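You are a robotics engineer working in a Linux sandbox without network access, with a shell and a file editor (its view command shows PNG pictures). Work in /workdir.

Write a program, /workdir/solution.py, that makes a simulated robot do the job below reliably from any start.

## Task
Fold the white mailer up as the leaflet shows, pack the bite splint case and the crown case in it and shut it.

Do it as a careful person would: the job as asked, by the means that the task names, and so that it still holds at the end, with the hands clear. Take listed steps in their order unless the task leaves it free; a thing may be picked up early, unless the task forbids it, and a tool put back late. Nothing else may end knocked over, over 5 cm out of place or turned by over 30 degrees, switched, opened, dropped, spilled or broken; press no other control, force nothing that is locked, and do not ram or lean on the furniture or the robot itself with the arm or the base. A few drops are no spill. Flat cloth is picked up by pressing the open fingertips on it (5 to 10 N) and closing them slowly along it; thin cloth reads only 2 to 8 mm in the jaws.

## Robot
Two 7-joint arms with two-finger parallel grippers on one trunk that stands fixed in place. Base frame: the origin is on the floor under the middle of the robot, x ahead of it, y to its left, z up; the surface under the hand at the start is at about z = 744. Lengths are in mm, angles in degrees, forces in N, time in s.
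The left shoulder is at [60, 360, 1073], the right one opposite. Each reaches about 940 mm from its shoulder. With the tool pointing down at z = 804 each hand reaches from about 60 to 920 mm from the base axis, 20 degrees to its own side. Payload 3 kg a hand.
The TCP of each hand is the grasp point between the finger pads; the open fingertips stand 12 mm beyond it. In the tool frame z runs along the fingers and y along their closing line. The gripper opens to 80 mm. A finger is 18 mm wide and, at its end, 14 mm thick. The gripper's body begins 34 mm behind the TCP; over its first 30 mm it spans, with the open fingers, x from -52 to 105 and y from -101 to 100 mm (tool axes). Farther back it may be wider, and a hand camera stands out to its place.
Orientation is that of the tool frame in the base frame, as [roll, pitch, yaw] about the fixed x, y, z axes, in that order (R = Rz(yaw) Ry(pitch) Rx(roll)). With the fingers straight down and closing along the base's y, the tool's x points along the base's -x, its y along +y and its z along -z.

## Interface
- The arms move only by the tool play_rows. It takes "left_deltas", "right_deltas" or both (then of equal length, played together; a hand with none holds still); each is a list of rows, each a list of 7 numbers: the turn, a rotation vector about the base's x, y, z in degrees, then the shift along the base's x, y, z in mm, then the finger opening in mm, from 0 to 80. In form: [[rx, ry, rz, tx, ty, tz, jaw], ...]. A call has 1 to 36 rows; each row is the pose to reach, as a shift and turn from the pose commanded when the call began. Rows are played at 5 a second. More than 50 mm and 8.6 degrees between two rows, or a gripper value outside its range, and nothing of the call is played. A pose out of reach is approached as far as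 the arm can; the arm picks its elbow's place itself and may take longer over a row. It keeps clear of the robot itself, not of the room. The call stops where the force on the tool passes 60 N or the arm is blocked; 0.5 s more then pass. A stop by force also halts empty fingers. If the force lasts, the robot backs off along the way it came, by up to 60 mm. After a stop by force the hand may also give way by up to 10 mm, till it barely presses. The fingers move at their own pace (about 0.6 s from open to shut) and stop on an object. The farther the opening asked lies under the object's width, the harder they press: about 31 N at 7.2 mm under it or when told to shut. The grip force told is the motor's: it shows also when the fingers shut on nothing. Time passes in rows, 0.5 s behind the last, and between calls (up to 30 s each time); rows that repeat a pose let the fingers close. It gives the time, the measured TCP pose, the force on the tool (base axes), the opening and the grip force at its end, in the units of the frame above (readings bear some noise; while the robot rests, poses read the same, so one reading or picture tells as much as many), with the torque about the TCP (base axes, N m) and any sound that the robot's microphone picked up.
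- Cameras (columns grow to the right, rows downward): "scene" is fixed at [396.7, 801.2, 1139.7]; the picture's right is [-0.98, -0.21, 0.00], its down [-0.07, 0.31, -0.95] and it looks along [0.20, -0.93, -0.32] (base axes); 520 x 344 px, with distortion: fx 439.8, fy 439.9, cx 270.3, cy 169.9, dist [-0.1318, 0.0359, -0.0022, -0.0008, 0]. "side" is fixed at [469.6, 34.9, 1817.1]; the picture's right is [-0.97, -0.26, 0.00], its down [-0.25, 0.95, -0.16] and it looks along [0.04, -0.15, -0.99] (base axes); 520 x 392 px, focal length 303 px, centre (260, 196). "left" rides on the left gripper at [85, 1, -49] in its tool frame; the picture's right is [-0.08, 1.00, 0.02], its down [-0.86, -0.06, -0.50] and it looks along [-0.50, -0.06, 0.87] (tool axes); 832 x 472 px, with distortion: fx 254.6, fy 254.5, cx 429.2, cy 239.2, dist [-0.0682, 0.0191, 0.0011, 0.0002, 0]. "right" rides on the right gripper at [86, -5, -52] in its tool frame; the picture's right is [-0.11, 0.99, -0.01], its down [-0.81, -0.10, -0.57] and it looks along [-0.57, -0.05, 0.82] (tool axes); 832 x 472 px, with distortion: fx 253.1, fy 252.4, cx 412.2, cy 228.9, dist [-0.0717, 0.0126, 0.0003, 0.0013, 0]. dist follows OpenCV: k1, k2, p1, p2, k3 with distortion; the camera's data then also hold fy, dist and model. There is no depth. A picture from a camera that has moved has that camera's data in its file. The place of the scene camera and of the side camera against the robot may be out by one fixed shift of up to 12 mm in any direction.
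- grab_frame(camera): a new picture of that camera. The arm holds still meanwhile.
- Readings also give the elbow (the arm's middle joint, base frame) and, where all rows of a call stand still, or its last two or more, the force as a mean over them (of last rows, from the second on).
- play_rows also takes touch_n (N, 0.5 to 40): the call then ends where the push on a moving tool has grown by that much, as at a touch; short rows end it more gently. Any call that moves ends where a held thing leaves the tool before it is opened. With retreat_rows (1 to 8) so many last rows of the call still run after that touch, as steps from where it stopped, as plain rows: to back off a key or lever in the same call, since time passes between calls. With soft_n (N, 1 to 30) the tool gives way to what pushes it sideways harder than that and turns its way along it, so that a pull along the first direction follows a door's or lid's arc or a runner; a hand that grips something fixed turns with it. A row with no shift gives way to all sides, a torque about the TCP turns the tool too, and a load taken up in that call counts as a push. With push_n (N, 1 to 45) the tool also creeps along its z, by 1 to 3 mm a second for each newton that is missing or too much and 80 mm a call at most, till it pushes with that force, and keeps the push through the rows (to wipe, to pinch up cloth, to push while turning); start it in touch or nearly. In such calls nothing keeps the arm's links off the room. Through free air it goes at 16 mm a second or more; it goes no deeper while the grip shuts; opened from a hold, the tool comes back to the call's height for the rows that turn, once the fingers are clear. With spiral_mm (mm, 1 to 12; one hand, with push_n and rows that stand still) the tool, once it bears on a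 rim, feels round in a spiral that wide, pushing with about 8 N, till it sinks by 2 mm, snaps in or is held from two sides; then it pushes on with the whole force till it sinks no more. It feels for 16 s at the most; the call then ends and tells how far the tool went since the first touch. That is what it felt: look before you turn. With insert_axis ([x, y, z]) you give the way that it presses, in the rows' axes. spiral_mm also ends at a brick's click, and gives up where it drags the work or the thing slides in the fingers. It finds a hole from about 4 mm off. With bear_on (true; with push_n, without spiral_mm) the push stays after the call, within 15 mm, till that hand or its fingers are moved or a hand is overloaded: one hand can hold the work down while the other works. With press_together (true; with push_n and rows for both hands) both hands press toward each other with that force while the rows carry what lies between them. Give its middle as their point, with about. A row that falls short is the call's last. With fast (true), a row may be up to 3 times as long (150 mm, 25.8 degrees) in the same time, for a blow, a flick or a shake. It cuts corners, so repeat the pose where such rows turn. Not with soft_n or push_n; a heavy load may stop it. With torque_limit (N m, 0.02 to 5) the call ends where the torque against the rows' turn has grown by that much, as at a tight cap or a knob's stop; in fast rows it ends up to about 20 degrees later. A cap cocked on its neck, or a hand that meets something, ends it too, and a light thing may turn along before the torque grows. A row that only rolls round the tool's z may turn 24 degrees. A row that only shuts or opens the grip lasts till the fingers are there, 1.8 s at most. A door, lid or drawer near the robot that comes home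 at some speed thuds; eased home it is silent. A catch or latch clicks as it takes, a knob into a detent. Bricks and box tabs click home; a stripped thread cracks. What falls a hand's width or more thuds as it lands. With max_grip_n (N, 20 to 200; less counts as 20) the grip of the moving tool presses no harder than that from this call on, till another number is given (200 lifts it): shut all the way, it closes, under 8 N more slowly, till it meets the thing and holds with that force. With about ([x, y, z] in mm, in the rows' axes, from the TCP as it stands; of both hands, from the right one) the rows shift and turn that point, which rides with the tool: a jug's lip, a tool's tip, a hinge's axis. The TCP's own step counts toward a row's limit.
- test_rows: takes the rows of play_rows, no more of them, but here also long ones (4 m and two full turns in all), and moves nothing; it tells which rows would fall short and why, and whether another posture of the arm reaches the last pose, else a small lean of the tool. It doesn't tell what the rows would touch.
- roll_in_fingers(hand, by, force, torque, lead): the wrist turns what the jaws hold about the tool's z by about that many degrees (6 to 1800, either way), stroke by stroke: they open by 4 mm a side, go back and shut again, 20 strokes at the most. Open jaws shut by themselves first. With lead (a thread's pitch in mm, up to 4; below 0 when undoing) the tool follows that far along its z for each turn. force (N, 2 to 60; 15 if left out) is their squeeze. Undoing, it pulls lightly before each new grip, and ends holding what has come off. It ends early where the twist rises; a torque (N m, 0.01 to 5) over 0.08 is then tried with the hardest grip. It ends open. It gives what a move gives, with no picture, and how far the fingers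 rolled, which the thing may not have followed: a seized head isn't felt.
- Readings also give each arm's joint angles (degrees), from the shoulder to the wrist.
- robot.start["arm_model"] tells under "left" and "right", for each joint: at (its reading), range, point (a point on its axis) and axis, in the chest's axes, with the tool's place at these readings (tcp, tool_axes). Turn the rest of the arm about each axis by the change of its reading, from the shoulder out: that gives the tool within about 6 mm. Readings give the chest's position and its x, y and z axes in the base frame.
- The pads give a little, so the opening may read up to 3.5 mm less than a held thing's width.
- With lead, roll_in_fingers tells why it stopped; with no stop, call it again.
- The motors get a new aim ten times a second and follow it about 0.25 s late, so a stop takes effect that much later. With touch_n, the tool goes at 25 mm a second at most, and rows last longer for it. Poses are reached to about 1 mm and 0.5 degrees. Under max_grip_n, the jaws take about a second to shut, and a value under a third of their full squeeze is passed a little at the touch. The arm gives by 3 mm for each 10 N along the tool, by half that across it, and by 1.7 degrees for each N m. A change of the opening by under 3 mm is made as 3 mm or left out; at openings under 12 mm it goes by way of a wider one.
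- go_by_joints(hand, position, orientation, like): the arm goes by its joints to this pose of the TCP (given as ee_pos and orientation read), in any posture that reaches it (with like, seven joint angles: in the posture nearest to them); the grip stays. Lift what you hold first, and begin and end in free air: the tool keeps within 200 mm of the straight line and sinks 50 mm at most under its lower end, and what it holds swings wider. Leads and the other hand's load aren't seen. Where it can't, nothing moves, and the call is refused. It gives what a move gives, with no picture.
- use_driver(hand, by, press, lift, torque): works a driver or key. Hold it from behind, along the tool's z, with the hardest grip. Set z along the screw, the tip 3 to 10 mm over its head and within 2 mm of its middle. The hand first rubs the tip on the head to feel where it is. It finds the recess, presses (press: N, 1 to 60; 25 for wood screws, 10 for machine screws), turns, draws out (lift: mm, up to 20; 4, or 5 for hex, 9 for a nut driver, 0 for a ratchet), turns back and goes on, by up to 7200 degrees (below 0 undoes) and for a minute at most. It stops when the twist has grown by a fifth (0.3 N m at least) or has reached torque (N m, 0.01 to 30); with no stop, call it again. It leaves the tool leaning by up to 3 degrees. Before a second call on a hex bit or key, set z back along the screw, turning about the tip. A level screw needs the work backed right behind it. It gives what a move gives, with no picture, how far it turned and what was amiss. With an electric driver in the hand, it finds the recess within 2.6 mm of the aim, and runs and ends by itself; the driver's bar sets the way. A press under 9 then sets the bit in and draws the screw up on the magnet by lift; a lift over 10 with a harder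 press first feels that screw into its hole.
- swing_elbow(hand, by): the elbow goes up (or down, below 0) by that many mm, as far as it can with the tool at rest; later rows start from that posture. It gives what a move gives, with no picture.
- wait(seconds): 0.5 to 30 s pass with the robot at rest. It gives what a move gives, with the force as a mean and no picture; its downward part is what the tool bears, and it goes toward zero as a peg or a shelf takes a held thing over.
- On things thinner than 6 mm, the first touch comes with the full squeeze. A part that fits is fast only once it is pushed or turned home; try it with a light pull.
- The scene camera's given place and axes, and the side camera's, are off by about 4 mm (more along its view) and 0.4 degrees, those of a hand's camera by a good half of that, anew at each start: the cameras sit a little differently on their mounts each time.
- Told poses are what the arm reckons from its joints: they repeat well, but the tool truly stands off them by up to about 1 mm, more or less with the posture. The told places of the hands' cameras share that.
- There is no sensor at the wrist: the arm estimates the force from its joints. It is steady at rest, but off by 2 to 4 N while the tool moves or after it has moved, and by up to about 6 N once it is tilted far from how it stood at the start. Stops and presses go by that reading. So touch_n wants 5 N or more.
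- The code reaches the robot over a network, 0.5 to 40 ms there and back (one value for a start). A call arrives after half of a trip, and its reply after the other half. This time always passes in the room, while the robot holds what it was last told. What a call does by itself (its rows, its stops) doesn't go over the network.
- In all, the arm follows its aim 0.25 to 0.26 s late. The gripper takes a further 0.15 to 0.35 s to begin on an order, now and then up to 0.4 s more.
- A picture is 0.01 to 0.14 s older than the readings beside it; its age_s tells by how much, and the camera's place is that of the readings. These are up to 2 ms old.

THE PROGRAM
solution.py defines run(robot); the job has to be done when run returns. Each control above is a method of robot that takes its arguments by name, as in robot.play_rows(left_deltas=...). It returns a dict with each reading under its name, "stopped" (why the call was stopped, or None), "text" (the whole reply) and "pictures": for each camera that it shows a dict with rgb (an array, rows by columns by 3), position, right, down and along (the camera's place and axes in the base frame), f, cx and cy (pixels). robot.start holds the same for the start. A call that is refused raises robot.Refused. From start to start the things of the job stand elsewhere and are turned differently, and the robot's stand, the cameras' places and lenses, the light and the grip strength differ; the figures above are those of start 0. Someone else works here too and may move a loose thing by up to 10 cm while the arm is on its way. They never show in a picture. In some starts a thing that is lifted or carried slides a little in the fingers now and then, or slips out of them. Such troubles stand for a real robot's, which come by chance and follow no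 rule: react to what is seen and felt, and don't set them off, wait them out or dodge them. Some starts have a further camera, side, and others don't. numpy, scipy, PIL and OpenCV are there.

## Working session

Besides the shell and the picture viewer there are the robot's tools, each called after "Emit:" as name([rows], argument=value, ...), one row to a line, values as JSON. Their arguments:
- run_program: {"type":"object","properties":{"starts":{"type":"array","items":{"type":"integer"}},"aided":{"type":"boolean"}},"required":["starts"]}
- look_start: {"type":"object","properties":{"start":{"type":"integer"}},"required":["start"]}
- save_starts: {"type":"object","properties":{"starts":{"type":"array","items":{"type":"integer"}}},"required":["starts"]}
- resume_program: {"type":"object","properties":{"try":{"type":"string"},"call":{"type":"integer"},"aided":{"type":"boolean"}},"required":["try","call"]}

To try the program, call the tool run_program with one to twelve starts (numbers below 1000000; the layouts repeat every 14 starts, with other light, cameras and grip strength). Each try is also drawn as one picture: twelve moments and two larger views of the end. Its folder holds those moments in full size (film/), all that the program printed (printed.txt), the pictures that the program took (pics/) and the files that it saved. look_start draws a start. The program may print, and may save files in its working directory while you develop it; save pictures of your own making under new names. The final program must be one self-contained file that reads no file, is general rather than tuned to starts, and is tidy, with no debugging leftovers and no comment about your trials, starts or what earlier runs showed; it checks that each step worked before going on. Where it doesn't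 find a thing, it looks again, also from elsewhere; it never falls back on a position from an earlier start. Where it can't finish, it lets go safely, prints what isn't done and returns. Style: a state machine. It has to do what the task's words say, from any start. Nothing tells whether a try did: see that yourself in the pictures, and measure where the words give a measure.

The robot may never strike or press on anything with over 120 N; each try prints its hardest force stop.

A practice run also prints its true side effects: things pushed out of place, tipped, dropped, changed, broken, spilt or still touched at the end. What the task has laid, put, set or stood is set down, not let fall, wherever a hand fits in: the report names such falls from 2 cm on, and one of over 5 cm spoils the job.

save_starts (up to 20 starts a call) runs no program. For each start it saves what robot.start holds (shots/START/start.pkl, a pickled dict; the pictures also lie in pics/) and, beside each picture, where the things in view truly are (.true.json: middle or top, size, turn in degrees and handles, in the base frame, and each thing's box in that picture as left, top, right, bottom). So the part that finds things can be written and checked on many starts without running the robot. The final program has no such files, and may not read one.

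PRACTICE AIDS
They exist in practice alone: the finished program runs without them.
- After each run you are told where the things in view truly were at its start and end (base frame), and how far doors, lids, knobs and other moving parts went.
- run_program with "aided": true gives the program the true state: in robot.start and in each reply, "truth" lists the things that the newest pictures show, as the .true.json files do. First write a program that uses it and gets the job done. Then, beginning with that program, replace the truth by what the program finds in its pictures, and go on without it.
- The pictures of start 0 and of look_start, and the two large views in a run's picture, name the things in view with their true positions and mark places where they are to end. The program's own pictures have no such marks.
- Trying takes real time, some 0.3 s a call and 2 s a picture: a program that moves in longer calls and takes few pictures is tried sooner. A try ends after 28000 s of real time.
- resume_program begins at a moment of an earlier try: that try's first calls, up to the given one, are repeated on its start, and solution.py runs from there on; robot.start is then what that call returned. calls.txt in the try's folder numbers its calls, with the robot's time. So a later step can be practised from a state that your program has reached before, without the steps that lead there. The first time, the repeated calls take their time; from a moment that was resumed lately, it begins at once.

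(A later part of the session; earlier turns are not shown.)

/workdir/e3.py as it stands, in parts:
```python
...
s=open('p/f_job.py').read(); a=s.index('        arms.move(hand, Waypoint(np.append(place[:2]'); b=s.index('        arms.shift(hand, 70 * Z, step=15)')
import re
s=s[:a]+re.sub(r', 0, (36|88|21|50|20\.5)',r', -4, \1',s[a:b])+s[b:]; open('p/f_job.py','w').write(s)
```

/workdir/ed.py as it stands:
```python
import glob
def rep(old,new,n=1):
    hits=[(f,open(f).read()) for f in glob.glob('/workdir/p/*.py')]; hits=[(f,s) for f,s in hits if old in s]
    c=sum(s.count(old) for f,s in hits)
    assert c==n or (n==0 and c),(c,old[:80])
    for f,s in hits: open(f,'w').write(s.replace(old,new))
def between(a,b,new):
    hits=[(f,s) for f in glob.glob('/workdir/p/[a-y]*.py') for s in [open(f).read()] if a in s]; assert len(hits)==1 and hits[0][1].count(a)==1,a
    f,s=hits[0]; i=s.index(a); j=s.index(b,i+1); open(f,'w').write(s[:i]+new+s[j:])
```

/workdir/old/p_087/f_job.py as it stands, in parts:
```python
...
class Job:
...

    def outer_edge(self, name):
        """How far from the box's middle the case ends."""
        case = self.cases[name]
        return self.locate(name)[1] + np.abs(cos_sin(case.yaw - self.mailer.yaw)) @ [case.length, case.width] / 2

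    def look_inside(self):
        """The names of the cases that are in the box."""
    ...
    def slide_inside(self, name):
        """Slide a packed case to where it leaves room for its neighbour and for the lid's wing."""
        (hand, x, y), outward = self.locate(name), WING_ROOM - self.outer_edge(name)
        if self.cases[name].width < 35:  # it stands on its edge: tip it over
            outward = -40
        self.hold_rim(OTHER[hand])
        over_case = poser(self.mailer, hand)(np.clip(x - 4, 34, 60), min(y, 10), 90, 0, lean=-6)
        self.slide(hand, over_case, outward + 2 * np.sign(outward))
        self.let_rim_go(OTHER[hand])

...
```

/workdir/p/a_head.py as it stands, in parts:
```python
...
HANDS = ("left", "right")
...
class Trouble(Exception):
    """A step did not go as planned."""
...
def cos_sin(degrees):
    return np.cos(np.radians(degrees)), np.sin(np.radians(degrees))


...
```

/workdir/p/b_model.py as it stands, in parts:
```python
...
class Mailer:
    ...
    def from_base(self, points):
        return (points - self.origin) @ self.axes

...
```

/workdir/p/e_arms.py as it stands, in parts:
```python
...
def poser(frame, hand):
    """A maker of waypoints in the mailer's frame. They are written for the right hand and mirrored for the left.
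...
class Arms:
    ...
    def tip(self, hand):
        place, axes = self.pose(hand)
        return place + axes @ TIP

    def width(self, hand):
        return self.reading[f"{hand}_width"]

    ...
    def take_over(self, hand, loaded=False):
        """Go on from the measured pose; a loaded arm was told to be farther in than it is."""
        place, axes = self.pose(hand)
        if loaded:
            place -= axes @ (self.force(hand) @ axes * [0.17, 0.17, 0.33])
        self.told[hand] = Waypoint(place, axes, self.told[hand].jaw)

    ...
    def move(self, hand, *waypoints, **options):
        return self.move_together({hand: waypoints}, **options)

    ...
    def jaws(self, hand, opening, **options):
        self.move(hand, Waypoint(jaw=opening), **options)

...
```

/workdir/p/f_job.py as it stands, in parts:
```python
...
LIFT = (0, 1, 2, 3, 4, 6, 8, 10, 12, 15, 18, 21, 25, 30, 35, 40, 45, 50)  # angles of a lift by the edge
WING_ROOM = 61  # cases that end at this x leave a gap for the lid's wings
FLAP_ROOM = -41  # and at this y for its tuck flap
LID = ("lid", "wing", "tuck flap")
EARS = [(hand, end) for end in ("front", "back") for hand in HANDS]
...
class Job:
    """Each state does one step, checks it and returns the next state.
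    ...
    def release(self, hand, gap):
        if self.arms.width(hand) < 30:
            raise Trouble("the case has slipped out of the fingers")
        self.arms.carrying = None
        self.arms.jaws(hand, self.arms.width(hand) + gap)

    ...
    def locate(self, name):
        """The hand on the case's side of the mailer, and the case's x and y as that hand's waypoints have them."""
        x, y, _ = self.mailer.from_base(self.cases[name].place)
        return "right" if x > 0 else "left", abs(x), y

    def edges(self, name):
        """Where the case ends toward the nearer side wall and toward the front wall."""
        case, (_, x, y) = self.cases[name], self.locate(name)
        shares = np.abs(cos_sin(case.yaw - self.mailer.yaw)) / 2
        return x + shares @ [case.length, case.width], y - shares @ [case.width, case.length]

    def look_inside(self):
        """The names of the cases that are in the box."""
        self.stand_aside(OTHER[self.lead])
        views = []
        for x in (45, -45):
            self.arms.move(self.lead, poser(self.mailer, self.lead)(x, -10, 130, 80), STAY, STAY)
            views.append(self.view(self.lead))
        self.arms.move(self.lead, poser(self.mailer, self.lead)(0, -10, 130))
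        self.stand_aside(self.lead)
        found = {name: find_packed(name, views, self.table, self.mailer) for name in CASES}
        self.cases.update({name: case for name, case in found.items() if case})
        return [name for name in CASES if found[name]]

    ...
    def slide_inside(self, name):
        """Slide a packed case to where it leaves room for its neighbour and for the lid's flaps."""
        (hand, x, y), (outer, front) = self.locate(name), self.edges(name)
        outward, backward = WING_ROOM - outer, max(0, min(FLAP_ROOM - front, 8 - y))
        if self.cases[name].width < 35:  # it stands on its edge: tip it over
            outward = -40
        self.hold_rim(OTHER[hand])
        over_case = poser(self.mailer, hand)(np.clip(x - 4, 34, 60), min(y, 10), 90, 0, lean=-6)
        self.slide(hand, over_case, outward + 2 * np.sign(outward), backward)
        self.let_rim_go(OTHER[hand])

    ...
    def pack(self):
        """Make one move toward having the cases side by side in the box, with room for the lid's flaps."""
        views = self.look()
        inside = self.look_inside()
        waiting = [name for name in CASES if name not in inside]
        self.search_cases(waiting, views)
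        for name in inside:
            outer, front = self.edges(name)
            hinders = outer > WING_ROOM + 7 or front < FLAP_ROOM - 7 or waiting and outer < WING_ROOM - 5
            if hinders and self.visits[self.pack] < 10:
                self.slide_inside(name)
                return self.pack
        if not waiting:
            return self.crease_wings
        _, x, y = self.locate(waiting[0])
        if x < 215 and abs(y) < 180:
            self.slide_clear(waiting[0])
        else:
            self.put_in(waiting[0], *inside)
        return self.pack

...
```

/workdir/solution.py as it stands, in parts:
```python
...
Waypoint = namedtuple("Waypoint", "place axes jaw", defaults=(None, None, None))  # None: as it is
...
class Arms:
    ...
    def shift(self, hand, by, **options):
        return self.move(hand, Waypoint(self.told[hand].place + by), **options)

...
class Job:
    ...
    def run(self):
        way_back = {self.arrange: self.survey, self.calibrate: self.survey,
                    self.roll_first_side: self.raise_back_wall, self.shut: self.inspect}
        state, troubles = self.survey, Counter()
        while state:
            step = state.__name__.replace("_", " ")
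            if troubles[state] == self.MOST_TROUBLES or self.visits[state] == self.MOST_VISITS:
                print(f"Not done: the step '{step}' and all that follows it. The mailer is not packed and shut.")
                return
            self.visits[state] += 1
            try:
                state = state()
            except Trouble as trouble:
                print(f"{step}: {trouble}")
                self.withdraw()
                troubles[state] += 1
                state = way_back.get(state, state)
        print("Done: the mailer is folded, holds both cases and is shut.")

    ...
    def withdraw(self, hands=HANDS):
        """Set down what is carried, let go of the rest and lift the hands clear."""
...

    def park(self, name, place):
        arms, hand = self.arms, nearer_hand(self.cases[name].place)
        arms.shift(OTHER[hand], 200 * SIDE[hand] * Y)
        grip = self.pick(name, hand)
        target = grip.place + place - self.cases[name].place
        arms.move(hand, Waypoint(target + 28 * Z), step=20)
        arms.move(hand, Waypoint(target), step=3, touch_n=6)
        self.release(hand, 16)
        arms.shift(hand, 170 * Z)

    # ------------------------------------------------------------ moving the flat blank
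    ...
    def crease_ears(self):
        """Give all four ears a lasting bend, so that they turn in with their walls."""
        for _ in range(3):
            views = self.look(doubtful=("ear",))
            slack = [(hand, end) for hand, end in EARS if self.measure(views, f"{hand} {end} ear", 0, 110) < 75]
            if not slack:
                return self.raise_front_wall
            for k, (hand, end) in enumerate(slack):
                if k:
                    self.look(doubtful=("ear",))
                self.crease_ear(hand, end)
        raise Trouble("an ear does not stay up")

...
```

```bash
cd /workdir && cat > /tmp/e.py <<'E'
from ed import *
between('''        off_wall = slot - 4 * side''','''    def hold_side_wall''','''        self.set_down(name, hand, slot, 26 if neighbour else 21)  # a finger stays above the neighbour
        arms.move(hand, at(150, -20, 150, 80))

    def set_down(self, name, hand, x, z):
        """Let the case go in the box. One that clings to a finger is wiped off on the front wall."""
        arms, at = self.arms, poser(self.mailer, hand)
        for gap, way_out in ((4, -4), (10, -42)):
            arms.move(hand, at(x, -4, z), step=5, touch_n=7)
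            if self.mailer.from_base(arms.tip(hand))[2] > 31:
                raise Trouble(f"the {name} does not go down into the box")
            self.release(hand, gap)
            arms.move(hand, at(x, -4, 27), at(x, way_out, 27), at(x, -4, 90), step=7)
            arms.jaws(hand, 0)
            if arms.width(hand) < 15:
                return
            arms.carrying = hand
        raise Trouble(f"the {name} does not leave the fingers")

''')
E
python /tmp/e.py && cat > /tmp/add1.py <<'E'

def probe(s):
    for k in HANDS: s.arms.take_over(k)
    s.arms.told['left']=s.arms.told['left']._replace(jaw=55.8)
    s.set_down('bite splint case','left',24.1,21)
    s.arms.move('left', poser(s.mailer,'left')(150, -20, 150, 80))
    return s.pack
Job.probe=probe
E
./mk resume=088_start111:324 state=probe add=/tmp/add1.py stop=crease_wings
```

```text
(no output)
```

Emit:
resume_program(try="088_start111", call=349, aided=true)

```text
start 111: the program ran to its end; ended at 911 s after 80 calls; force stops 0; side effects: none; picture: runs/091_start111/film.png
truly, at the start (base frame, mm): white mailer middle [667.0, -262.0, 736.0], turned 132.0 degrees; bite splint case middle [699.0, 62.0, 745.0], turned 54.0 degrees; white mailer inside top [664.0, -265.0, 738.0], turned 132.0 degrees; crown case middle [642.0, -532.0, 743.0], turned -54.0 degrees; white mailer right inner wall middle [541.0, -121.0, 736.0], turned to 0.0 degrees (shut 90.0, open 0.0); white mailer right wall top middle [563.0, -147.0, 736.0], turned to 0.0 degrees (shut 90.0, open 0.0); white mailer right front ear middle [658.0, -122.0, 736.0], turned to -0.0 degrees (shut 90.0, open 0.0); white mailer right outer wall middle [587.0, -173.0, 736.0], turned to -0.0 degrees (shut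 90.0, open 0.0); white mailer right back ear middle [529.0, -238.0, 736.0], turned to 0.0 degrees (shut 90.0, open 0.0); white mailer front wall middle [732.0, -203.0, 736.0], turned to 0.0 degrees (shut 90.0, open 0.0); white mailer right lid wing middle [470.0, -304.0, 736.0], turned to 0.0 degrees (shut 90.0, open 0.0); white mailer back wall middle [602.0, -321.0, 736.0], turned to -0.0 degrees (shut 90.0, open 0.0)
truly, at the end (base frame, mm): white mailer middle [554.0, -56.0, 736.0], turned -89.0 degrees; bite splint case middle [537.0, -23.0, 748.0], turned 4.0 degrees; white mailer inside top [558.0, -56.0, 738.0], turned -89.0 degrees; crown case middle [553.0, -82.0, 746.0], turned 1.0 degrees; white mailer left lid wing middle [611.0, 45.0, 855.0], turned to 0.2 degrees (shut 90.0, open 0.0); white mailer right lid wing middle [614.0, -156.0, 855.0], turned to -0.2 degrees (shut 90.0, open 0.0); white mailer right wall top middle [555.0, -142.0, 799.0], turned to 88.6 degrees (shut 90.0, open 0.0); white mailer left wall top middle [552.0, 29.0, 799.0], turned to 89.9 degrees (shut 90.0, open 0.0); white mailer right outer wall middle [555.0, -145.0, 768.0], turned to 89.6 degrees (shut 90.0, open 0.0); white mailer left outer wall middle [552.0, 32.0, 768.0], turned to 89.6 degrees (shut 90.0, open 0.0); white mailer right inner wall middle [555.0, -138.0, 768.0], turned to 90.8 degrees (shut 90.0, open 0.0); white mailer left inner wall middle [552.0, 25.0, 768.0], turned to 89.5 degrees (shut 90.0, open 0.0); white mailer tuck flap middle [615.0, -55.0, 937.0], turned to -0.0 degrees (shut 90.0, open 0.0); white mailer lid middle [613.0, -55.0, 854.0], turned to -1.0 degrees (shut 90.0, open 0.0); white mailer front wall middle [497.0, -57.0, 767.0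], turned to 89.5 degrees (shut 90.0, open 0.0); white mailer back wall middle [611.0, -56.0, 768.0], turned to 89.4 degrees (shut 90.0, open 0.0)
truly, parts that move: white mailer right inner wall turns from 90 (shut) to 0 (open) degrees: 0 at the start, 0 to 90.8 on the way, 90.8 at the end; white mailer right wall top turns from 90 (shut) to 0 (open) degrees: 0 at the start, 0 to 88.8 on the way, 88.6 at the end; white mailer right front ear turns from 90 (shut) to 0 (open) degrees: -0 at the start, -0 to 89.5 on the way, 89.5 at the end; white mailer right outer wall turns from 90 (shut) to 0 (open) degrees: -0 at the start, -0 to 90.4 on the way, 89.6 at the end; white mailer right back ear turns from 90 (shut) to 0 (open) degrees: 0 at the start, 0 to 89.5 on the way, 89.5 at the end; white mailer front wall turns from 90 (shut) to 0 (open) degrees: 0 at the start, 0 to 89.5 on the way, 89.5 at the end; white mailer right lid wing turns from 90 (shut) to 0 (open) degrees: 0 at the start, -0.2 to 0 on the way, -0.2 at the end; white mailer back wall turns from 90 (shut) to 0 (open) degrees: -0 at the start, -0 to 89.4 on the way, 89.4 at the end
```

```bash
cd /workdir && cat $(ls -d runs/091*)/log.txt | cut -c1-160; ./ts 324 460 091 | grep "set_down\|release\|slide" | cut -c1-130
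```

```text
== pack call 333 t803
  look 336 moved -0.8,-5.9 1.0 L 1675 @-0.8,0.3,-0.5 y0.1 
  packed bite  at -28.4,-7.4 true -29.0,-16.3,13.0 tilt 0 y-3 -13.1,1.4
== pack call 356 t848
  look 359 moved -0.9,0.9 0.1 L 1615 @-0.8,0.4,-0.5 y0.0 
  packed bite  at -34.2,-8.6 true -34.1,-16.1,13.0 tilt 0 y-1 -13.0,0.8
  case crown None
== pack call 394 t900
  look 397 moved 0.2,-0.1 0.1 L 1685 @-1.0,0.4,-0.5 y-0.1 
  packed bite  at -33.6,-7.4 true -34.3,-15.9,13.0 tilt 0 y-3 -13.4,3.0
  packed crown at 24.7,-1.4 true 25.0,-1.1,11.0 tilt 0 y1 3.3,2.0
== crease_wings call 404 t912
END t912  bite  -34,-16,13 y3 crown 25,-1,11 y-0
325 set_down:1345 |l -23.6,-3.5,21.5 F 0,1,-4 w55.8 |  @0.4,0.4,-0.5 y0.1
326 release:890 |l -23.6,-3.5,21.4 F 0,1,-4 w59.8 |  @0.4,0.4,-0.5 y0.1
327 set_down:1349 |l -24.0,-4.0,90.3 F 0,1,-4 w59.8 |  @0.4,0.4,-0.5 y0.1
328 set_down:1350 |l -24.0,-3.9,90.3 F -0,0,-4 w52.0 |  @0.4,0.4,-0.5 y0.1
329 set_down:1345 |l -23.7,-3.8,21.5 F 1,1,-2 w52.0 |  @0.4,0.4,-0.5 y0.1
330 release:890 |l -23.7,-3.7,21.4 F 1,1,-2 w62.0 |  @0.4,0.4,-0.5 y0.1
331 set_down:1349 |l -24.1,-3.8,91.0 F 0,-0,-2 w62.0 |  @-1.6,-5.6,-0.5 y1.1
332 set_down:1350 |l -24.1,-3.9,90.9 F -0,-0,-2 w0.0 |  @-1.6,-5.6,-0.5 y1.1
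348 slide:1281 |l -34.2,-7.7,89.8 F -1,1,-2 w0.0 |r 85.9,1.2,72.5 F 2,-2,29 w70.0 |  @-0.8,1.3,-0.5 y0.1
NOTE 349 slide:1282 stopped in row 25 (left hand): the force on the tool changed by as much as was asked
349 slide:1282 |l -33.8,-6.6,25.3 F -1,1,-3 w0.0 |r 85.9,1.2,72.5 F 2,-2,29 w70.0 |  @-0.8,1.3,-0.5 y0.1
350 slide:1283 |l -33.7,-6.6,25.1 F -0,2,2 w0.0 |r 85.9,1.1,72.5 F 2,-2,30 w70.0 |  @-0.8,1.3,-0.5 y0.1
351 slide:1284 |l -39.1,-7.2,24.9 F 2,0,3 w0.0 |r 85.9,1.1,72.5 F 2,-2,30 w70.0 |  @-0.8,1.3,-0.5 y0.1
352 slide:1285 |l -42.1,-6.8,142.0 F 0,-0,-4 w0.0 |r 85.9,1.2,72.6 F 2,-2,30 w70.0 |  @-0.8,1.3,-0.5 y0.1
390 set_down:1345 |r 24.2,-3.6,26.2 F -3,-0,2 w49.2 |  @-0.8,0.4,-0.5 y0.0
391 release:890 |r 25.4,-3.1,26.3 F -3,0,2 w53.2 |  @-0.8,0.4,-0.5 y0.0
392 set_down:1349 |r 25.1,-3.3,90.0 F -1,1,2 w53.2 |  @-0.8,0.4,-0.5 y0.0
393 set_down:1350 |r 25.1,-3.3,90.1 F -1,1,2 w0.0 |  @-0.8,0.4,-0.5 y0.0
```

```bash
cd /workdir && cat > /tmp/e.py <<'E'
from ed import *
rep('''WING_ROOM = 61  # cases that end at this x leave a gap for the lid's wings
FLAP_ROOM = -41  # and at this y for its tuck flap
''','''WING_ROOM = 61  # cases that end at this x leave a gap for the lid's wings
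FLAP_ROOM = -4.5  # the front wall hides a case's near end: one seen before this y may block the tuck flap
''')
between('''    def edges(self, name):''','''    def look_inside(self):''','''    def outer_edge(self, name):
        """How far from the box's middle the case ends."""
        case = self.cases[name]
        return self.locate(name)[1] + np.abs(cos_sin(case.yaw - self.mailer.yaw)) @ [case.length, case.width] / 2

''')
rep('''        (hand, x, y), (outer, front) = self.locate(name), self.edges(name)
        outward, backward = WING_ROOM - outer, max(0, min(FLAP_ROOM - front, 8 - y))
''','''        (hand, x, y), outward = self.locate(name), WING_ROOM - self.outer_edge(name)
''')
rep('''outward + 2 * np.sign(outward), backward)''','''outward + 2 * np.sign(outward), 6 - y if y < FLAP_ROOM else 0)''')
rep('''            outer, front = self.edges(name)
            hinders = outer > WING_ROOM + 7 or front < FLAP_ROOM - 7 or waiting and outer < WING_ROOM - 5
''','''            outer, y = self.outer_edge(name), self.locate(name)[2]
            hinders = outer > WING_ROOM + 7 or y < FLAP_ROOM or waiting and outer < WING_ROOM - 5
''')
E
python /tmp/e.py && ./mk resume=088_start111:324 state=probe add=/tmp/add1.py; grep -h "^  packed" runs/08[578]*/log.txt | awk '{split($4,a,","); print a[2]}' | sort -n | tr '\n' ' '
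```

```text
-6.2 -4.7 -4.7 -4.2 -4.0 -4.0 -3.4 -3.3 -3.0 -3.0 -2.9 -2.8 -2.6 -2.1 -1.8 -1.8 -1.6 -1.6 -1.6 -1.5 -1.5 -1.5 -1.5 -1.4 -1.2 -1.2 -1.0 -1.0 -0.9 -0.8 -0.7 -0.6 -0.5 -0.5 -0.5 -0.2 -0.2 -0.1 -0.0 0.2 0.2 0.2 0.3 0.3 0.3 0.4 0.5 0.6 0.6 0.7 0.8 0.9 0.9 0.9 1.2 2.0 
```

Emit:
resume_program(try="088_start111", call=349, aided=true)

```text
start 111: the program ran to its end; ended at 1153 s after 180 calls; force stops 0; side effects: none; picture: runs/092_start111/film.png
truly, at the start (base frame, mm): white mailer middle [667.0, -262.0, 736.0], turned 132.0 degrees; bite splint case middle [699.0, 62.0, 745.0], turned 54.0 degrees; white mailer inside top [664.0, -265.0, 738.0], turned 132.0 degrees; crown case middle [642.0, -532.0, 743.0], turned -54.0 degrees; white mailer right inner wall middle [541.0, -121.0, 736.0], turned to 0.0 degrees (shut 90.0, open 0.0); white mailer right wall top middle [563.0, -147.0, 736.0], turned to 0.0 degrees (shut 90.0, open 0.0); white mailer right front ear middle [658.0, -122.0, 736.0], turned to -0.0 degrees (shut 90.0, open 0.0); white mailer right outer wall middle [587.0, -173.0, 736.0], turned to -0.0 degrees (shut 90.0, open 0.0); white mailer right back ear middle [529.0, -238.0, 736.0], turned to 0.0 degrees (shut 90.0, open 0.0); white mailer front wall middle [732.0, -203.0, 736.0], turned to 0.0 degrees (shut 90.0, open 0.0); white mailer right lid wing middle [470.0, -304.0, 736.0], turned to 0.0 degrees (shut 90.0, open 0.0); white mailer back wall middle [602.0, -321.0, 736.0], turned to -0.0 degrees (shut 90.0, open 0.0)
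truly, at the end (base frame, mm): crown case middle [557.0, -81.0, 746.0], turned 2.0 degrees; white mailer left wall top middle [557.0, 29.0, 799.0], turned to 91.0 degrees (shut 90.0, open 0.0); white mailer right wall top middle [561.0, -141.0, 799.0], turned to 88.8 degrees (shut 90.0, open 0.0); white mailer left lid wing middle [559.0, 20.0, 774.0], turned to 93.8 degrees (shut 90.0, open 0.0); white mailer left outer wall middle [557.0, 33.0, 768.0], turned to 89.6 degrees (shut 90.0, open 0.0); white mailer right outer wall middle [561.0, -144.0, 768.0], turned to 89.6 degrees (shut 90.0, open 0.0); white mailer right lid wing middle [563.0, -131.0, 774.0], turned to 94.7 degrees (shut 90.0, open 0.0); white mailer right inner wall middle [561.0, -137.0, 768.0], turned to 90.5 degrees (shut 90.0, open 0.0); white mailer left inner wall middle [557.0, 25.0, 768.0], turned to 88.4 degrees (shut 90.0, open 0.0); white mailer lid middle [560.0, -56.0, 797.0], turned to 91.5 degrees (shut 90.0, open 0.0); white mailer tuck flap middle [506.0, -57.0, 768.0], turned to 88.1 degrees (shut 90.0, open 0.0); white mailer front wall middle [503.0, -57.0, 767.0], turned to 89.6 degrees (shut 90.0, open 0.0); white mailer back wall middle [615.0, -55.0, 768.0], turned to 90.4 degrees (shut 90.0, open 0.0)
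truly, parts that move: white mailer right inner wall turns from 90 (shut) to 0 (open) degrees: 0 at the start, 0 to 92 on the way, 90.5 at the end; white mailer right wall top turns from 90 (shut) to 0 (open) degrees: 0 at the start, 0 to 90 on the way, 88.8 at the end; white mailer right front ear turns from 90 (shut) to 0 (open) degrees: -0 at the start, -0 to 90 on the way, 89.7 at the end; white mailer right outer wall turns from 90 (shut) to 0 (open) degrees: -0 at the start, -0 to 90.4 on the way, 89.6 at the end; white mailer right back ear turns from 90 (shut) to 0 (open) degrees: 0 at the start, 0 to 89.8 on the way, 89.8 at the end; white mailer front wall turns from 90 (shut) to 0 (open) degrees: 0 at the start, 0 to 89.7 on the way, 89.6 at the end; white mailer right lid wing turns from 90 (shut) to 0 (open) degrees: 0 at the start, -0.2 to 159.5 on the way, 94.7 at the end; white mailer back wall turns from 90 (shut) to 0 (open) degrees: -0 at the start, -0 to 91.2 on the way, 90.4 at the end
```

```bash
cd /workdir && cat $(ls -d runs/092*)/log.txt | grep -v "look\|measure" | cut -c1-160
```

```text
== pack call 333 t803
  packed bite  at -28.1,-7.5 true -29.0,-16.3,13.0 tilt 0 y-3 -12.9,1.3
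== pack call 356 t848
  packed bite  at -35.0,-3.2 true -35.1,-5.9,13.0 tilt 0 y-1 -2.7,0.7
  case crown None
== pack call 394 t900
  packed bite  at -34.2,-3.0 true -35.2,-5.7,13.0 tilt 0 y-2 -2.8,2.9
  packed crown at 24.4,-2.3 true 24.9,-2.1,11.0 tilt 0 y1 1.4,1.3
== crease_wings call 404 t913
== crease_wings call 424 t961
== crease_wings call 444 t1009
== crease_tuck_flap call 447 t1011
== shut call 469 t1068
== inspect call 497 t1140
  shape lid shut [263, 1289, 498, 1119, 1642, 2155, 2517, 2299] lid=92 tuck=88 Lw=94 Rw=95 Li=88
Done: the mailer is folded, holds both cases and is shut.
END t1153 lid=92 tuck=88 Lw=94 Rw=95 Li=88 bite  -36,-6,13 y3 crown 25,-2,11 y1
```

```bash
cd /workdir && cat > /tmp/e.py <<'E'
from ed import *
rep('''    def park(self, name, place):
''','''    def is_empty(self, hand):
        """Close the jaws to feel whether the case has come up again on a finger."""
        self.arms.jaws(hand, 0)
        self.arms.carrying = hand if self.arms.width(hand) > 15 else None
        return not self.arms.carrying

    def park(self, name, place):
''')
rep('''        arms.move(hand, Waypoint(target), step=3, touch_n=6)
        self.release(hand, 16)
        arms.shift(hand, 170 * Z)
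''','''        for _ in range(3):
            arms.move(hand, Waypoint(target), step=3, touch_n=6)
            self.release(hand, 16)
            arms.shift(hand, 22 * Z, step=8)
            if self.is_empty(hand):
                arms.move(hand, Waypoint(target + 170 * Z, jaw=80))
                return
        raise Trouble(f"the {name} does not leave the fingers")
''')
rep('''            arms.jaws(hand, 0)
            if arms.width(hand) < 15:
                return
            arms.carrying = hand
''','''            if self.is_empty(hand):
                return
''')
rep('''== self.MOST_VISITS:
''','''== self.MOST_VISITS:
                self.withdraw()
''')
E
python /tmp/e.py && ./mk final && awk 'length>120' solution.py; python -m pyflakes solution.py 2>&1 | head; wc -l solution.py; grep -n -i "start [0-9]\|trial\|debug\|open(\|pickle" solution.py; cp solution.py old/final_v2.py
```

```text
python3.13: No module named pyflakes
1521 solution.py
241:        trial = Mailer(mailer.origin, wrap(mailer.yaw + angle), mailer.angles)
242:        scores = outline_score(views, trial.to_base(inner) + shifts, trial.to_base(outer) + shifts)
244:            trial.origin += shifts[scores.argmax(), 0]
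245:            best = scores.max(), trial
297:        trial, lens = unpack(values)
298:        gaps = [(np.sum((view.project(trial.to_base(points), lens[view.hand]) - edge) * out, axis=1)
```

Emit:
run_program(starts=[200,201,202,203,204,205,206,207,208,209], aided=false)

```text
start 200: the program ran to its end; ended at 1133 s after 497 calls; force stops 0; side effects: none; picture: runs/093_start200/film.png
truly, at the start (base frame, mm): white mailer middle [570.0, -102.0, 732.0], turned -109.0 degrees; bite splint case middle [614.0, 276.0, 741.0], turned 77.0 degrees; white mailer inside top [573.0, -103.0, 734.0], turned -109.0 degrees; crown case middle [672.0, -383.0, 740.0], turned 116.0 degrees; white mailer left inner wall middle [632.0, 76.0, 732.0], turned to 0.0 degrees (shut 90.0, open 0.0); white mailer left front ear middle [524.0, 30.0, 732.0], turned to -0.0 degrees (shut 90.0, open 0.0); white mailer right inner wall middle [507.0, -280.0, 732.0], turned to 0.0 degrees (shut 90.0, open 0.0); white mailer left wall top middle [621.0, 44.0, 732.0], turned to 0.0 degrees (shut 90.0, open 0.0); white mailer right wall top middle [518.0, -248.0, 732.0], turned to 0.0 degrees (shut 90.0, open 0.0); white mailer right back ear middle [615.0, -234.0, 732.0], turned to 0.0 degrees (shut 90.0, open 0.0); white mailer right outer wall middle [530.0, -215.0, 732.0], turned to -0.0 degrees (shut 90.0, open 0.0); white mailer left outer wall middle [609.0, 11.0, 732.0], turned to -0.0 degrees (shut 90.0, open 0.0); white mailer right lid wing middle [701.0, -255.0, 732.0], turned to 0.0 degrees (shut 90.0, open 0.0); white mailer right front ear middle [451.0, -177.0, 732.0], turned to -0.0 degrees (shut 90.0, open 0.0); white mailer back wall middle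 [653.0, -131.0, 732.0], turned to -0.0 degrees (shut 90.0, open 0.0); white mailer front wall middle [487.0, -73.0, 732.0], turned to 0.0 degrees (shut 90.0, open 0.0)
truly, at the end (base frame, mm): white mailer middle [567.0, 29.0, 732.0], turned -88.0 degrees; bite splint case middle [564.0, 62.0, 744.0], turned 2.0 degrees; crown case middle [566.0, 5.0, 743.0], turned 92.0 degrees; white mailer left wall top middle [565.0, 114.0, 796.0], turned to 88.2 degrees (shut 90.0, open 0.0); white mailer right wall top middle [570.0, -57.0, 795.0], turned to 91.7 degrees (shut 90.0, open 0.0); white mailer left front ear middle [533.0, 113.0, 763.0], turned to 89.5 degrees (shut 90.0, open 0.0); white mailer right front ear middle [538.0, -57.0, 763.0], turned to 89.5 degrees (shut 90.0, open 0.0); white mailer left outer wall middle [564.0, 117.0, 764.0], turned to 89.6 degrees (shut 90.0, open 0.0); white mailer left lid wing middle [566.0, 103.0, 770.0], turned to 95.9 degrees (shut 90.0, open 0.0); white mailer right outer wall middle [570.0, -60.0, 764.0], turned to 89.6 degrees (shut 90.0, open 0.0); white mailer right lid wing middle [571.0, -46.0, 770.0], turned to 96.3 degrees (shut 90.0, open 0.0); white mailer left inner wall middle [565.0, 110.0, 765.0], turned to 91.2 degrees (shut 90.0, open 0.0); white mailer right inner wall middle [570.0, -53.0, 764.0], turned to 87.6 degrees (shut 90.0, open 0.0); white mailer left back ear middle [595.0, 115.0, 762.0], turned to 89.5 degrees (shut 90.0, open 0.0); white mailer right back ear middle [601.0, -55.0, 762.0], turned to 89.5 degrees (shut 90.0, open 0.0); white mailer lid middle [568.0, 29.0, 793.0], turned to 91.4 degrees (shut 90.0, open 0.0)
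truly, parts that move: white mailer left inner wall turns from 90 (shut) to 0 (open) degrees: 0 at the start, 0 to 135.9 on the way, 91.2 at the end; white mailer left front ear turns from 90 (shut) to 0 (open) degrees: -0 at the start, -0 to 159.3 on the way, 89.5 at the end; white mailer right inner wall turns from 90 (shut) to 0 (open) degrees: 0 at the start, 0 to 137.1 on the way, 87.6 at the end; white mailer left wall top turns from 90 (shut) to 0 (open) degrees: 0 at the start, -0.5 to 90.4 on the way, 88.2 at the end; white mailer right wall top turns from 90 (shut) to 0 (open) degrees: 0 at the start, -0.4 to 92.8 on the way, 91.7 at the end; white mailer right back ear turns from 90 (shut) to 0 (open) degrees: 0 at the start, 0 to 159.4 on the way, 89.5 at the end; white mailer right outer wall turns from 90 (shut) to 0 (open) degrees: -0 at the start, -0 to 90.4 on the way, 89.6 at the end; white mailer left outer wall turns from 90 (shut) to 0 (open) degrees: -0 at the start, -0 to 90.5 on the way, 89.6 at the end
Done: the mailer is folded, holds both cases and is shut.

start 201: the program ran to its end; ended at 1213 s after 551 calls; force stops 1, the hardest at 60 N; side effects: none; picture: runs/093_start201/film.png
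truly, at the start (base frame, mm): white mailer middle [614.0, 45.0, 750.0], turned -156.0 degrees; bite splint case middle [566.0, -358.0, 759.0], turned 80.0 degrees; white mailer inside top [616.0, 41.0, 752.0], turned -156.0 degrees; crown case middle [642.0, 339.0, 758.0], turned -21.0 degrees; white mailer right lid wing middle [594.0, -156.0, 750.0], turned to 0.0 degrees (shut 90.0, open 0.0); white mailer right back ear middle [549.0, -79.0, 750.0], turned to 0.0 degrees (shut 90.0, open 0.0); white mailer front wall middle [578.0, 125.0, 750.0], turned to 0.0 degrees (shut 90.0, open 0.0); white mailer right inner wall middle [441.0, -33.0, 750.0], turned to -0.0 degrees (shut 90.0, open 0.0); white mailer right wall top middle [473.0, -18.0, 750.0], turned to -0.0 degrees (shut 90.0, open 0.0); white mailer left front ear middle [679.0, 169.0, 750.0], turned to -0.0 degrees (shut 90.0, open 0.0); white mailer right outer wall middle [504.0, -4.0, 750.0], turned to -0.0 degrees (shut 90.0, open 0.0); white mailer lid middle [685.0, -114.0, 750.0], turned to -0.0 degrees (shut 90.0, open 0.0); white mailer back wall middle [650.0, -35.0, 750.0], turned to -0.0 degrees (shut 90.0, open 0.0); white mailer tuck flap middle [719.0, -189.0, 750.0], turned to -0.0 degrees (shut 90.0, open 0.0); white mailer right front ear middle [478.0, 79.0, 750.0], turned to -0.0 degrees (shut 90.0, open 0.0); white mailer left outer wall middle [723.0, 94.0, 750.0], turned to -0.0 degrees (shut 90.0, open 0.0)
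truly, at the end (base frame, mm): white mailer middle [570.0, -4.0, 750.0], turned -90.0 degrees; bite splint case middle [569.0, -41.0, 762.0], turned 0.0 degrees; white mailer inside top [574.0, -4.0, 752.0], turned -90.0 degrees; crown case middle [578.0, 29.0, 761.0], turned -1.0 degrees; white mailer left wall top middle [570.0, 81.0, 813.0], turned to 87.8 degrees (shut 90.0, open 0.0); white mailer right wall top middle [570.0, -89.0, 813.0], turned to 90.5 degrees (shut 90.0, open 0.0); white mailer left front ear middle [538.0, 81.0, 781.0], turned to 89.5 degrees (shut 90.0, open 0.0); white mailer right front ear middle [538.0, -89.0, 781.0], turned to 89.9 degrees (shut 90.0, open 0.0); white mailer left outer wall middle [570.0, 84.0, 782.0], turned to 89.6 degrees (shut 90.0, open 0.0); white mailer left lid wing middle [571.0, 71.0, 788.0], turned to 95.1 degrees (shut 90.0, open 0.0); white mailer right outer wall middle [570.0, -93.0, 782.0], turned to 89.6 degrees (shut 90.0, open 0.0); white mailer left inner wall middle [570.0, 77.0, 782.0], turned to 91.5 degrees (shut 90.0, open 0.0); white mailer right lid wing middle [571.0, -79.0, 788.0], turned to 95.7 degrees (shut 90.0, open 0.0); white mailer right inner wall middle [570.0, -85.0, 782.0], turned to 88.9 degrees (shut 90.0, open 0.0); white mailer left back ear middle [601.0, 81.0, 780.0], turned to 89.5 degrees (shut 90.0, open 0.0); white mailer lid middle [570.0, -4.0, 811.0], turned to 91.5 degrees (shut 90.0, open 0.0)
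truly, parts that move: white mailer right lid wing turns from 90 (shut) to 0 (open) degrees: 0 at the start, 0 to 161.1 on the way, 95.7 at the end; white mailer right back ear turns from 90 (shut) to 0 (open) degrees: 0 at the start, 0 to 159.7 on the way, 89.9 at the end; white mailer front wall turns from 90 (shut) to 0 (open) degrees: 0 at the start, 0 to 92.4 on the way, 89.5 at the end; white mailer right inner wall turns from 90 (shut) to 0 (open) degrees: -0 at the start, -0 to 137.5 on the way, 88.9 at the end; white mailer right wall top turns from 90 (shut) to 0 (open) degrees: -0 at the start, -0.4 to 91.6 on the way, 90.5 at the end; white mailer left front ear turns from 90 (shut) to 0 (open) degrees: -0 at the start, -0 to 159.7 on the way, 89.5 at the end; white mailer right outer wall turns from 90 (shut) to 0 (open) degrees: -0 at the start, -0 to 90.5 on the way, 89.6 at the end; white mailer lid turns from 90 (shut) to 0 (open) degrees: -0 at the start, -3.3 to 91.5 on the way, 91.5 at the end
pack: the case has slipped out of the fingers
Done: the mailer is folded, holds both cases and is shut.

start 202: the program ran to its end; ended at 1140 s after 514 calls; force stops 0; side effects: none; picture: runs/093_start202/film.png
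truly, at the start (base frame, mm): white mailer middle [555.0, -98.0, 736.0], turned -128.0 degrees; bite splint case middle [805.0, 145.0, 745.0], turned 122.0 degrees; white mailer inside top [559.0, -101.0, 738.0], turned -128.0 degrees; crown case middle [419.0, -453.0, 744.0], turned -146.0 degrees; white mailer right inner wall middle [439.0, -247.0, 736.0], turned to 0.0 degrees (shut 90.0, open 0.0); white mailer right wall top middle [460.0, -220.0, 736.0], turned to 0.0 degrees (shut 90.0, open 0.0); white mailer right outer wall middle [481.0, -192.0, 736.0], turned to -0.0 degrees (shut 90.0, open 0.0); white mailer right back ear middle [556.0, -238.0, 736.0], turned to 0.0 degrees (shut 90.0, open 0.0); white mailer right lid wing middle [631.0, -285.0, 736.0], turned to 0.0 degrees (shut 90.0, open 0.0); white mailer right front ear middle [419.0, -131.0, 736.0], turned to -0.0 degrees (shut 90.0, open 0.0); white mailer back wall middle [625.0, -153.0, 736.0], turned to -0.0 degrees (shut 90.0, open 0.0); white mailer left front ear middle [555.0, 42.0, 736.0], turned to -0.0 degrees (shut 90.0, open 0.0); white mailer left inner wall middle [672.0, 51.0, 736.0], turned to 0.0 degrees (shut 90.0, open 0.0); white mailer left wall top middle [651.0, 24.0, 736.0], turned to 0.0 degrees (shut 90.0, open 0.0); white mailer lid middle [693.0, -206.0, 736.0], turned to -0.0 degrees (shut 90.0, open 0.0); white mailer left outer wall middle [630.0, -4.0, 736.0], turned to -0.0 degrees (shut 90.0, open 0.0)
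truly, at the end (base frame, mm): white mailer middle [567.0, -61.0, 736.0], turned -93.0 degrees; bite splint case middle [566.0, -29.0, 748.0], turned 178.0 degrees; white mailer inside top [571.0, -61.0, 738.0], turned -93.0 degrees; crown case middle [573.0, -98.0, 747.0], turned -93.0 degrees; white mailer right wall top middle [562.0, -146.0, 799.0], turned to 90.6 degrees (shut 90.0, open 0.0); white mailer left wall top middle [571.0, 24.0, 799.0], turned to 92.2 degrees (shut 90.0, open 0.0); white mailer right front ear middle [530.0, -144.0, 766.0], turned to 89.5 degrees (shut 90.0, open 0.0); white mailer left front ear middle [540.0, 26.0, 766.0], turned to 89.5 degrees (shut 90.0, open 0.0); white mailer right outer wall middle [562.0, -150.0, 768.0], turned to 89.6 degrees (shut 90.0, open 0.0); white mailer right lid wing middle [564.0, -136.0, 774.0], turned to 95.2 degrees (shut 90.0, open 0.0); white mailer left outer wall middle [572.0, 27.0, 768.0], turned to 89.6 degrees (shut 90.0, open 0.0); white mailer left lid wing middle [572.0, 13.0, 774.0], turned to 96.2 degrees (shut 90.0, open 0.0); white mailer right inner wall middle [562.0, -142.0, 768.0], turned to 88.7 degrees (shut 90.0, open 0.0); white mailer left inner wall middle [571.0, 20.0, 768.0], turned to 87.2 degrees (shut 90.0, open 0.0); white mailer right back ear middle [593.0, -148.0, 766.0], turned to 89.5 degrees (shut 90.0, open 0.0); white mailer left back ear middle [602.0, 22.0, 766.0], turned to 89.5 degrees (shut 90.0, open 0.0)
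truly, parts that move: white mailer right inner wall turns from 90 (shut) to 0 (open) degrees: 0 at the start, 0 to 138.9 on the way, 88.7 at the end; white mailer right wall top turns from 90 (shut) to 0 (open) degrees: 0 at the start, -0.1 to 91.7 on the way, 90.6 at the end; white mailer right outer wall turns from 90 (shut) to 0 (open) degrees: -0 at the start, -0 to 90.5 on the way, 89.6 at the end; white mailer right back ear turns from 90 (shut) to 0 (open) degrees: 0 at the start, 0 to 158.9 on the way, 89.5 at the end; white mailer right lid wing turns from 90 (shut) to 0 (open) degrees: 0 at the start, -0.7 to 160.4 on the way, 95.2 at the end; white mailer right front ear turns from 90 (shut) to 0 (open) degrees: -0 at the start, -0 to 157.1 on the way, 89.5 at the end; white mailer back wall turns from 90 (shut) to 0 (open) degrees: -0 at the start, -0 to 91.2 on the way, 90.8 at the end; white mailer left front ear turns from 90 (shut) to 0 (open) degrees: -0 at the start, -0 to 157.1 on the way, 89.5 at the end
Done: the mailer is folded, holds both cases and is shut.

start 203: the program ran to its end; ended at 1129 s after 489 calls; force stops 0; side effects: none; picture: runs/093_start203/film.png
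truly, at the start (base frame, mm): white mailer middle [638.0, 131.0, 732.0], turned -154.0 degrees; bite splint case middle [610.0, -256.0, 740.0], turned -21.0 degrees; white mailer inside top [640.0, 127.0, 733.0], turned -154.0 degrees; crown case middle [468.0, 307.0, 739.0], turned 71.0 degrees; white mailer left front ear middle [698.0, 257.0, 732.0], turned to -0.0 degrees (shut 90.0, open 0.0); white mailer front wall middle [599.0, 209.0, 732.0], turned to 0.0 degrees (shut 90.0, open 0.0); white mailer right lid wing middle [626.0, -70.0, 732.0], turned to 0.0 degrees (shut 90.0, open 0.0); white mailer right front ear middle [501.0, 160.0, 732.0], turned to -0.0 degrees (shut 90.0, open 0.0); white mailer tuck flap middle [752.0, -100.0, 732.0], turned to -0.0 degrees (shut 90.0, open 0.0); white mailer left outer wall middle [745.0, 184.0, 732.0], turned to -0.0 degrees (shut 90.0, open 0.0); white mailer left wall top middle [777.0, 200.0, 732.0], turned to 0.0 degrees (shut 90.0, open 0.0); white mailer lid middle [715.0, -25.0, 732.0], turned to -0.0 degrees (shut 90.0, open 0.0); white mailer left inner wall middle [807.0, 215.0, 732.0], turned to 0.0 degrees (shut 90.0, open 0.0); white mailer right back ear middle [578.0, 4.0, 732.0], turned to 0.0 degrees (shut 90.0, open 0.0); steriliser box middle [572.0, 664.0, 761.0], turned 22.0 degrees; white mailer right outer wall middle [530.0, 78.0, 732.0], turned to -0.0 degrees (shut 90.0, open 0.0)
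truly, at the end (base frame, mm): white mailer middle [570.0, -3.0, 732.0], turned -92.0 degrees; bite splint case middle [567.0, -39.0, 743.0], turned -2.0 degrees; white mailer inside top [574.0, -4.0, 733.0], turned -92.0 degrees; crown case middle [569.0, 23.0, 742.0], turned 87.0 degrees; white mailer right wall top middle [568.0, -89.0, 795.0], turned to 92.2 degrees (shut 90.0, open 0.0); white mailer left wall top middle [572.0, 82.0, 795.0], turned to 88.2 degrees (shut 90.0, open 0.0); white mailer right front ear middle [536.0, -88.0, 762.0], turned to 89.5 degrees (shut 90.0, open 0.0); white mailer left front ear middle [541.0, 83.0, 762.0], turned to 89.5 degrees (shut 90.0, open 0.0); white mailer right outer wall middle [568.0, -92.0, 764.0], turned to 89.6 degrees (shut 90.0, open 0.0); white mailer left outer wall middle [572.0, 85.0, 764.0], turned to 89.6 degrees (shut 90.0, open 0.0); white mailer right lid wing middle [569.0, -78.0, 769.0], turned to 96.0 degrees (shut 90.0, open 0.0); white mailer left lid wing middle [573.0, 72.0, 769.0], turned to 94.4 degrees (shut 90.0, open 0.0); white mailer left inner wall middle [572.0, 78.0, 764.0], turned to 91.1 degrees (shut 90.0, open 0.0); white mailer right inner wall middle [568.0, -85.0, 764.0], turned to 87.2 degrees (shut 90.0, open 0.0); white mailer right back ear middle [599.0, -89.0, 762.0], turned to 89.5 degrees (shut 90.0, open 0.0); white mailer left back ear middle [603.0, 81.0, 762.0], turned to 89.5 degrees (shut 90.0, open 0.0)
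truly, parts that move: white mailer left front ear turns from 90 (shut) to 0 (open) degrees: -0 at the start, -0 to 159.1 on the way, 89.5 at the end; white mailer front wall turns from 90 (shut) to 0 (open) degrees: 0 at the start, 0 to 92.4 on the way, 89.4 at the end; white mailer right lid wing turns from 90 (shut) to 0 (open) degrees: 0 at the start, 0 to 161.5 on the way, 96 at the end; white mailer right front ear turns from 90 (shut) to 0 (open) degrees: -0 at the start, -0 to 159 on the way, 89.5 at the end; white mailer tuck flap turns from 90 (shut) to 0 (open) degrees: -0 at the start, -0.5 to 113 on the way, 88.1 at the end; white mailer left outer wall turns from 90 (shut) to 0 (open) degrees: -0 at the start, -0.9 to 90.5 on the way, 89.6 at the end; white mailer left wall top turns from 90 (shut) to 0 (open) degrees: 0 at the start, -0.4 to 90.1 on the way, 88.2 at the end; white mailer lid turns from 90 (shut) to 0 (open) degrees: -0 at the start, -1.7 to 91.5 on the way, 91.5 at the end
Done: the mailer is folded, holds both cases and is shut.

start 204: the program ran to its end; ended at 1216 s after 540 calls; force stops 0; side effects: none; picture: runs/093_start204/film.png
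truly, at the start (base frame, mm): white mailer middle [643.0, -117.0, 741.0], turned 159.0 degrees; bite splint case middle [570.0, 128.0, 749.0], turned 145.0 degrees; white mailer inside top [642.0, -121.0, 742.0], turned 159.0 degrees; crown case middle [468.0, -472.0, 748.0], turned -74.0 degrees; white mailer tuck flap middle [551.0, -357.0, 741.0], turned to -0.0 degrees (shut 90.0, open 0.0); white mailer lid middle [581.0, -280.0, 741.0], turned to -0.0 degrees (shut 90.0, open 0.0); white mailer left lid wing middle [674.0, -316.0, 741.0], turned to 0.0 degrees (shut 90.0, open 0.0); white mailer right lid wing middle [487.0, -244.0, 741.0], turned to 0.0 degrees (shut 90.0, open 0.0); white mailer back wall middle [612.0, -199.0, 741.0], turned to -0.0 degrees (shut 90.0, open 0.0); white mailer right front ear middle [572.0, 3.0, 741.0], turned to -0.0 degrees (shut 90.0, open 0.0); white mailer front wall middle [675.0, -35.0, 741.0], turned to 0.0 degrees (shut 90.0, open 0.0); white mailer left back ear middle [715.0, -238.0, 741.0], turned to 0.0 degrees (shut 90.0, open 0.0); white mailer right back ear middle [510.0, -158.0, 741.0], turned to 0.0 degrees (shut 90.0, open 0.0); white mailer left front ear middle [777.0, -76.0, 741.0], turned to -0.0 degrees (shut 90.0, open 0.0); white mailer right outer wall middle [531.0, -74.0, 741.0], turned to -0.0 degrees (shut 90.0, open 0.0); steriliser box middle [826.0, 429.0, 770.0], turned -52.0 degrees
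truly, at the end (base frame, mm): white mailer middle [572.0, -59.0, 741.0], turned -89.0 degrees; bite splint case middle [570.0, -26.0, 752.0], turned -179.0 degrees; white mailer inside top [576.0, -59.0, 742.0], turned -89.0 degrees; white mailer left wall top middle [571.0, 26.0, 804.0], turned to 89.3 degrees (shut 90.0, open 0.0); white mailer right wall top middle [573.0, -145.0, 804.0], turned to 91.6 degrees (shut 90.0, open 0.0); white mailer left front ear middle [539.0, 25.0, 771.0], turned to 89.5 degrees (shut 90.0, open 0.0); white mailer right front ear middle [541.0, -145.0, 771.0], turned to 89.5 degrees (shut 90.0, open 0.0); white mailer left outer wall middle [571.0, 29.0, 773.0], turned to 89.6 degrees (shut 90.0, open 0.0); white mailer right outer wall middle [573.0, -148.0, 773.0], turned to 89.6 degrees (shut 90.0, open 0.0); white mailer left lid wing middle [572.0, 16.0, 778.0], turned to 94.7 degrees (shut 90.0, open 0.0); white mailer right lid wing middle [574.0, -134.0, 778.0], turned to 95.5 degrees (shut 90.0, open 0.0); white mailer left inner wall middle [571.0, 22.0, 773.0], turned to 90.1 degrees (shut 90.0, open 0.0); white mailer right inner wall middle [573.0, -141.0, 773.0], turned to 87.7 degrees (shut 90.0, open 0.0); white mailer left back ear middle [602.0, 26.0, 771.0], turned to 89.5 degrees (shut 90.0, open 0.0); white mailer right back ear middle [604.0, -144.0, 771.0], turned to 89.5 degrees (shut 90.0, open 0.0); white mailer lid middle [572.0, -59.0, 802.0], turned to 91.5 degrees (shut 90.0, open 0.0)
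truly, parts that move: white mailer tuck flap turns from 90 (shut) to 0 (open) degrees: -0 at the start, -0 to 113.5 on the way, 88.1 at the end; white mailer lid turns from 90 (shut) to 0 (open) degrees: -0 at the start, -2.6 to 91.5 on the way, 91.5 at the end; white mailer left lid wing turns from 90 (shut) to 0 (open) degrees: 0 at the start, 0 to 162.4 on the way, 94.7 at the end; white mailer right lid wing turns from 90 (shut) to 0 (open) degrees: 0 at the start, 0 to 160.7 on the way, 95.5 at the end; white mailer back wall turns from 90 (shut) to 0 (open) degrees: -0 at the start, -0.1 to 91.2 on the way, 90.9 at the end; white mailer right front ear turns from 90 (shut) to 0 (open) degrees: -0 at the start, -0 to 160.1 on the way, 89.5 at the end; white mailer front wall turns from 90 (shut) to 0 (open) degrees: 0 at the start, 0 to 92.4 on the way, 89.4 at the end; white mailer left back ear turns from 90 (shut) to 0 (open) degrees: 0 at the start, 0 to 159.8 on the way, 89.5 at the end
Done: the mailer is folded, holds both cases and is shut.

start 205: the program ran to its end; ended at 1139 s after 494 calls; force stops 0; side effects: none; picture: runs/093_start205/film.png
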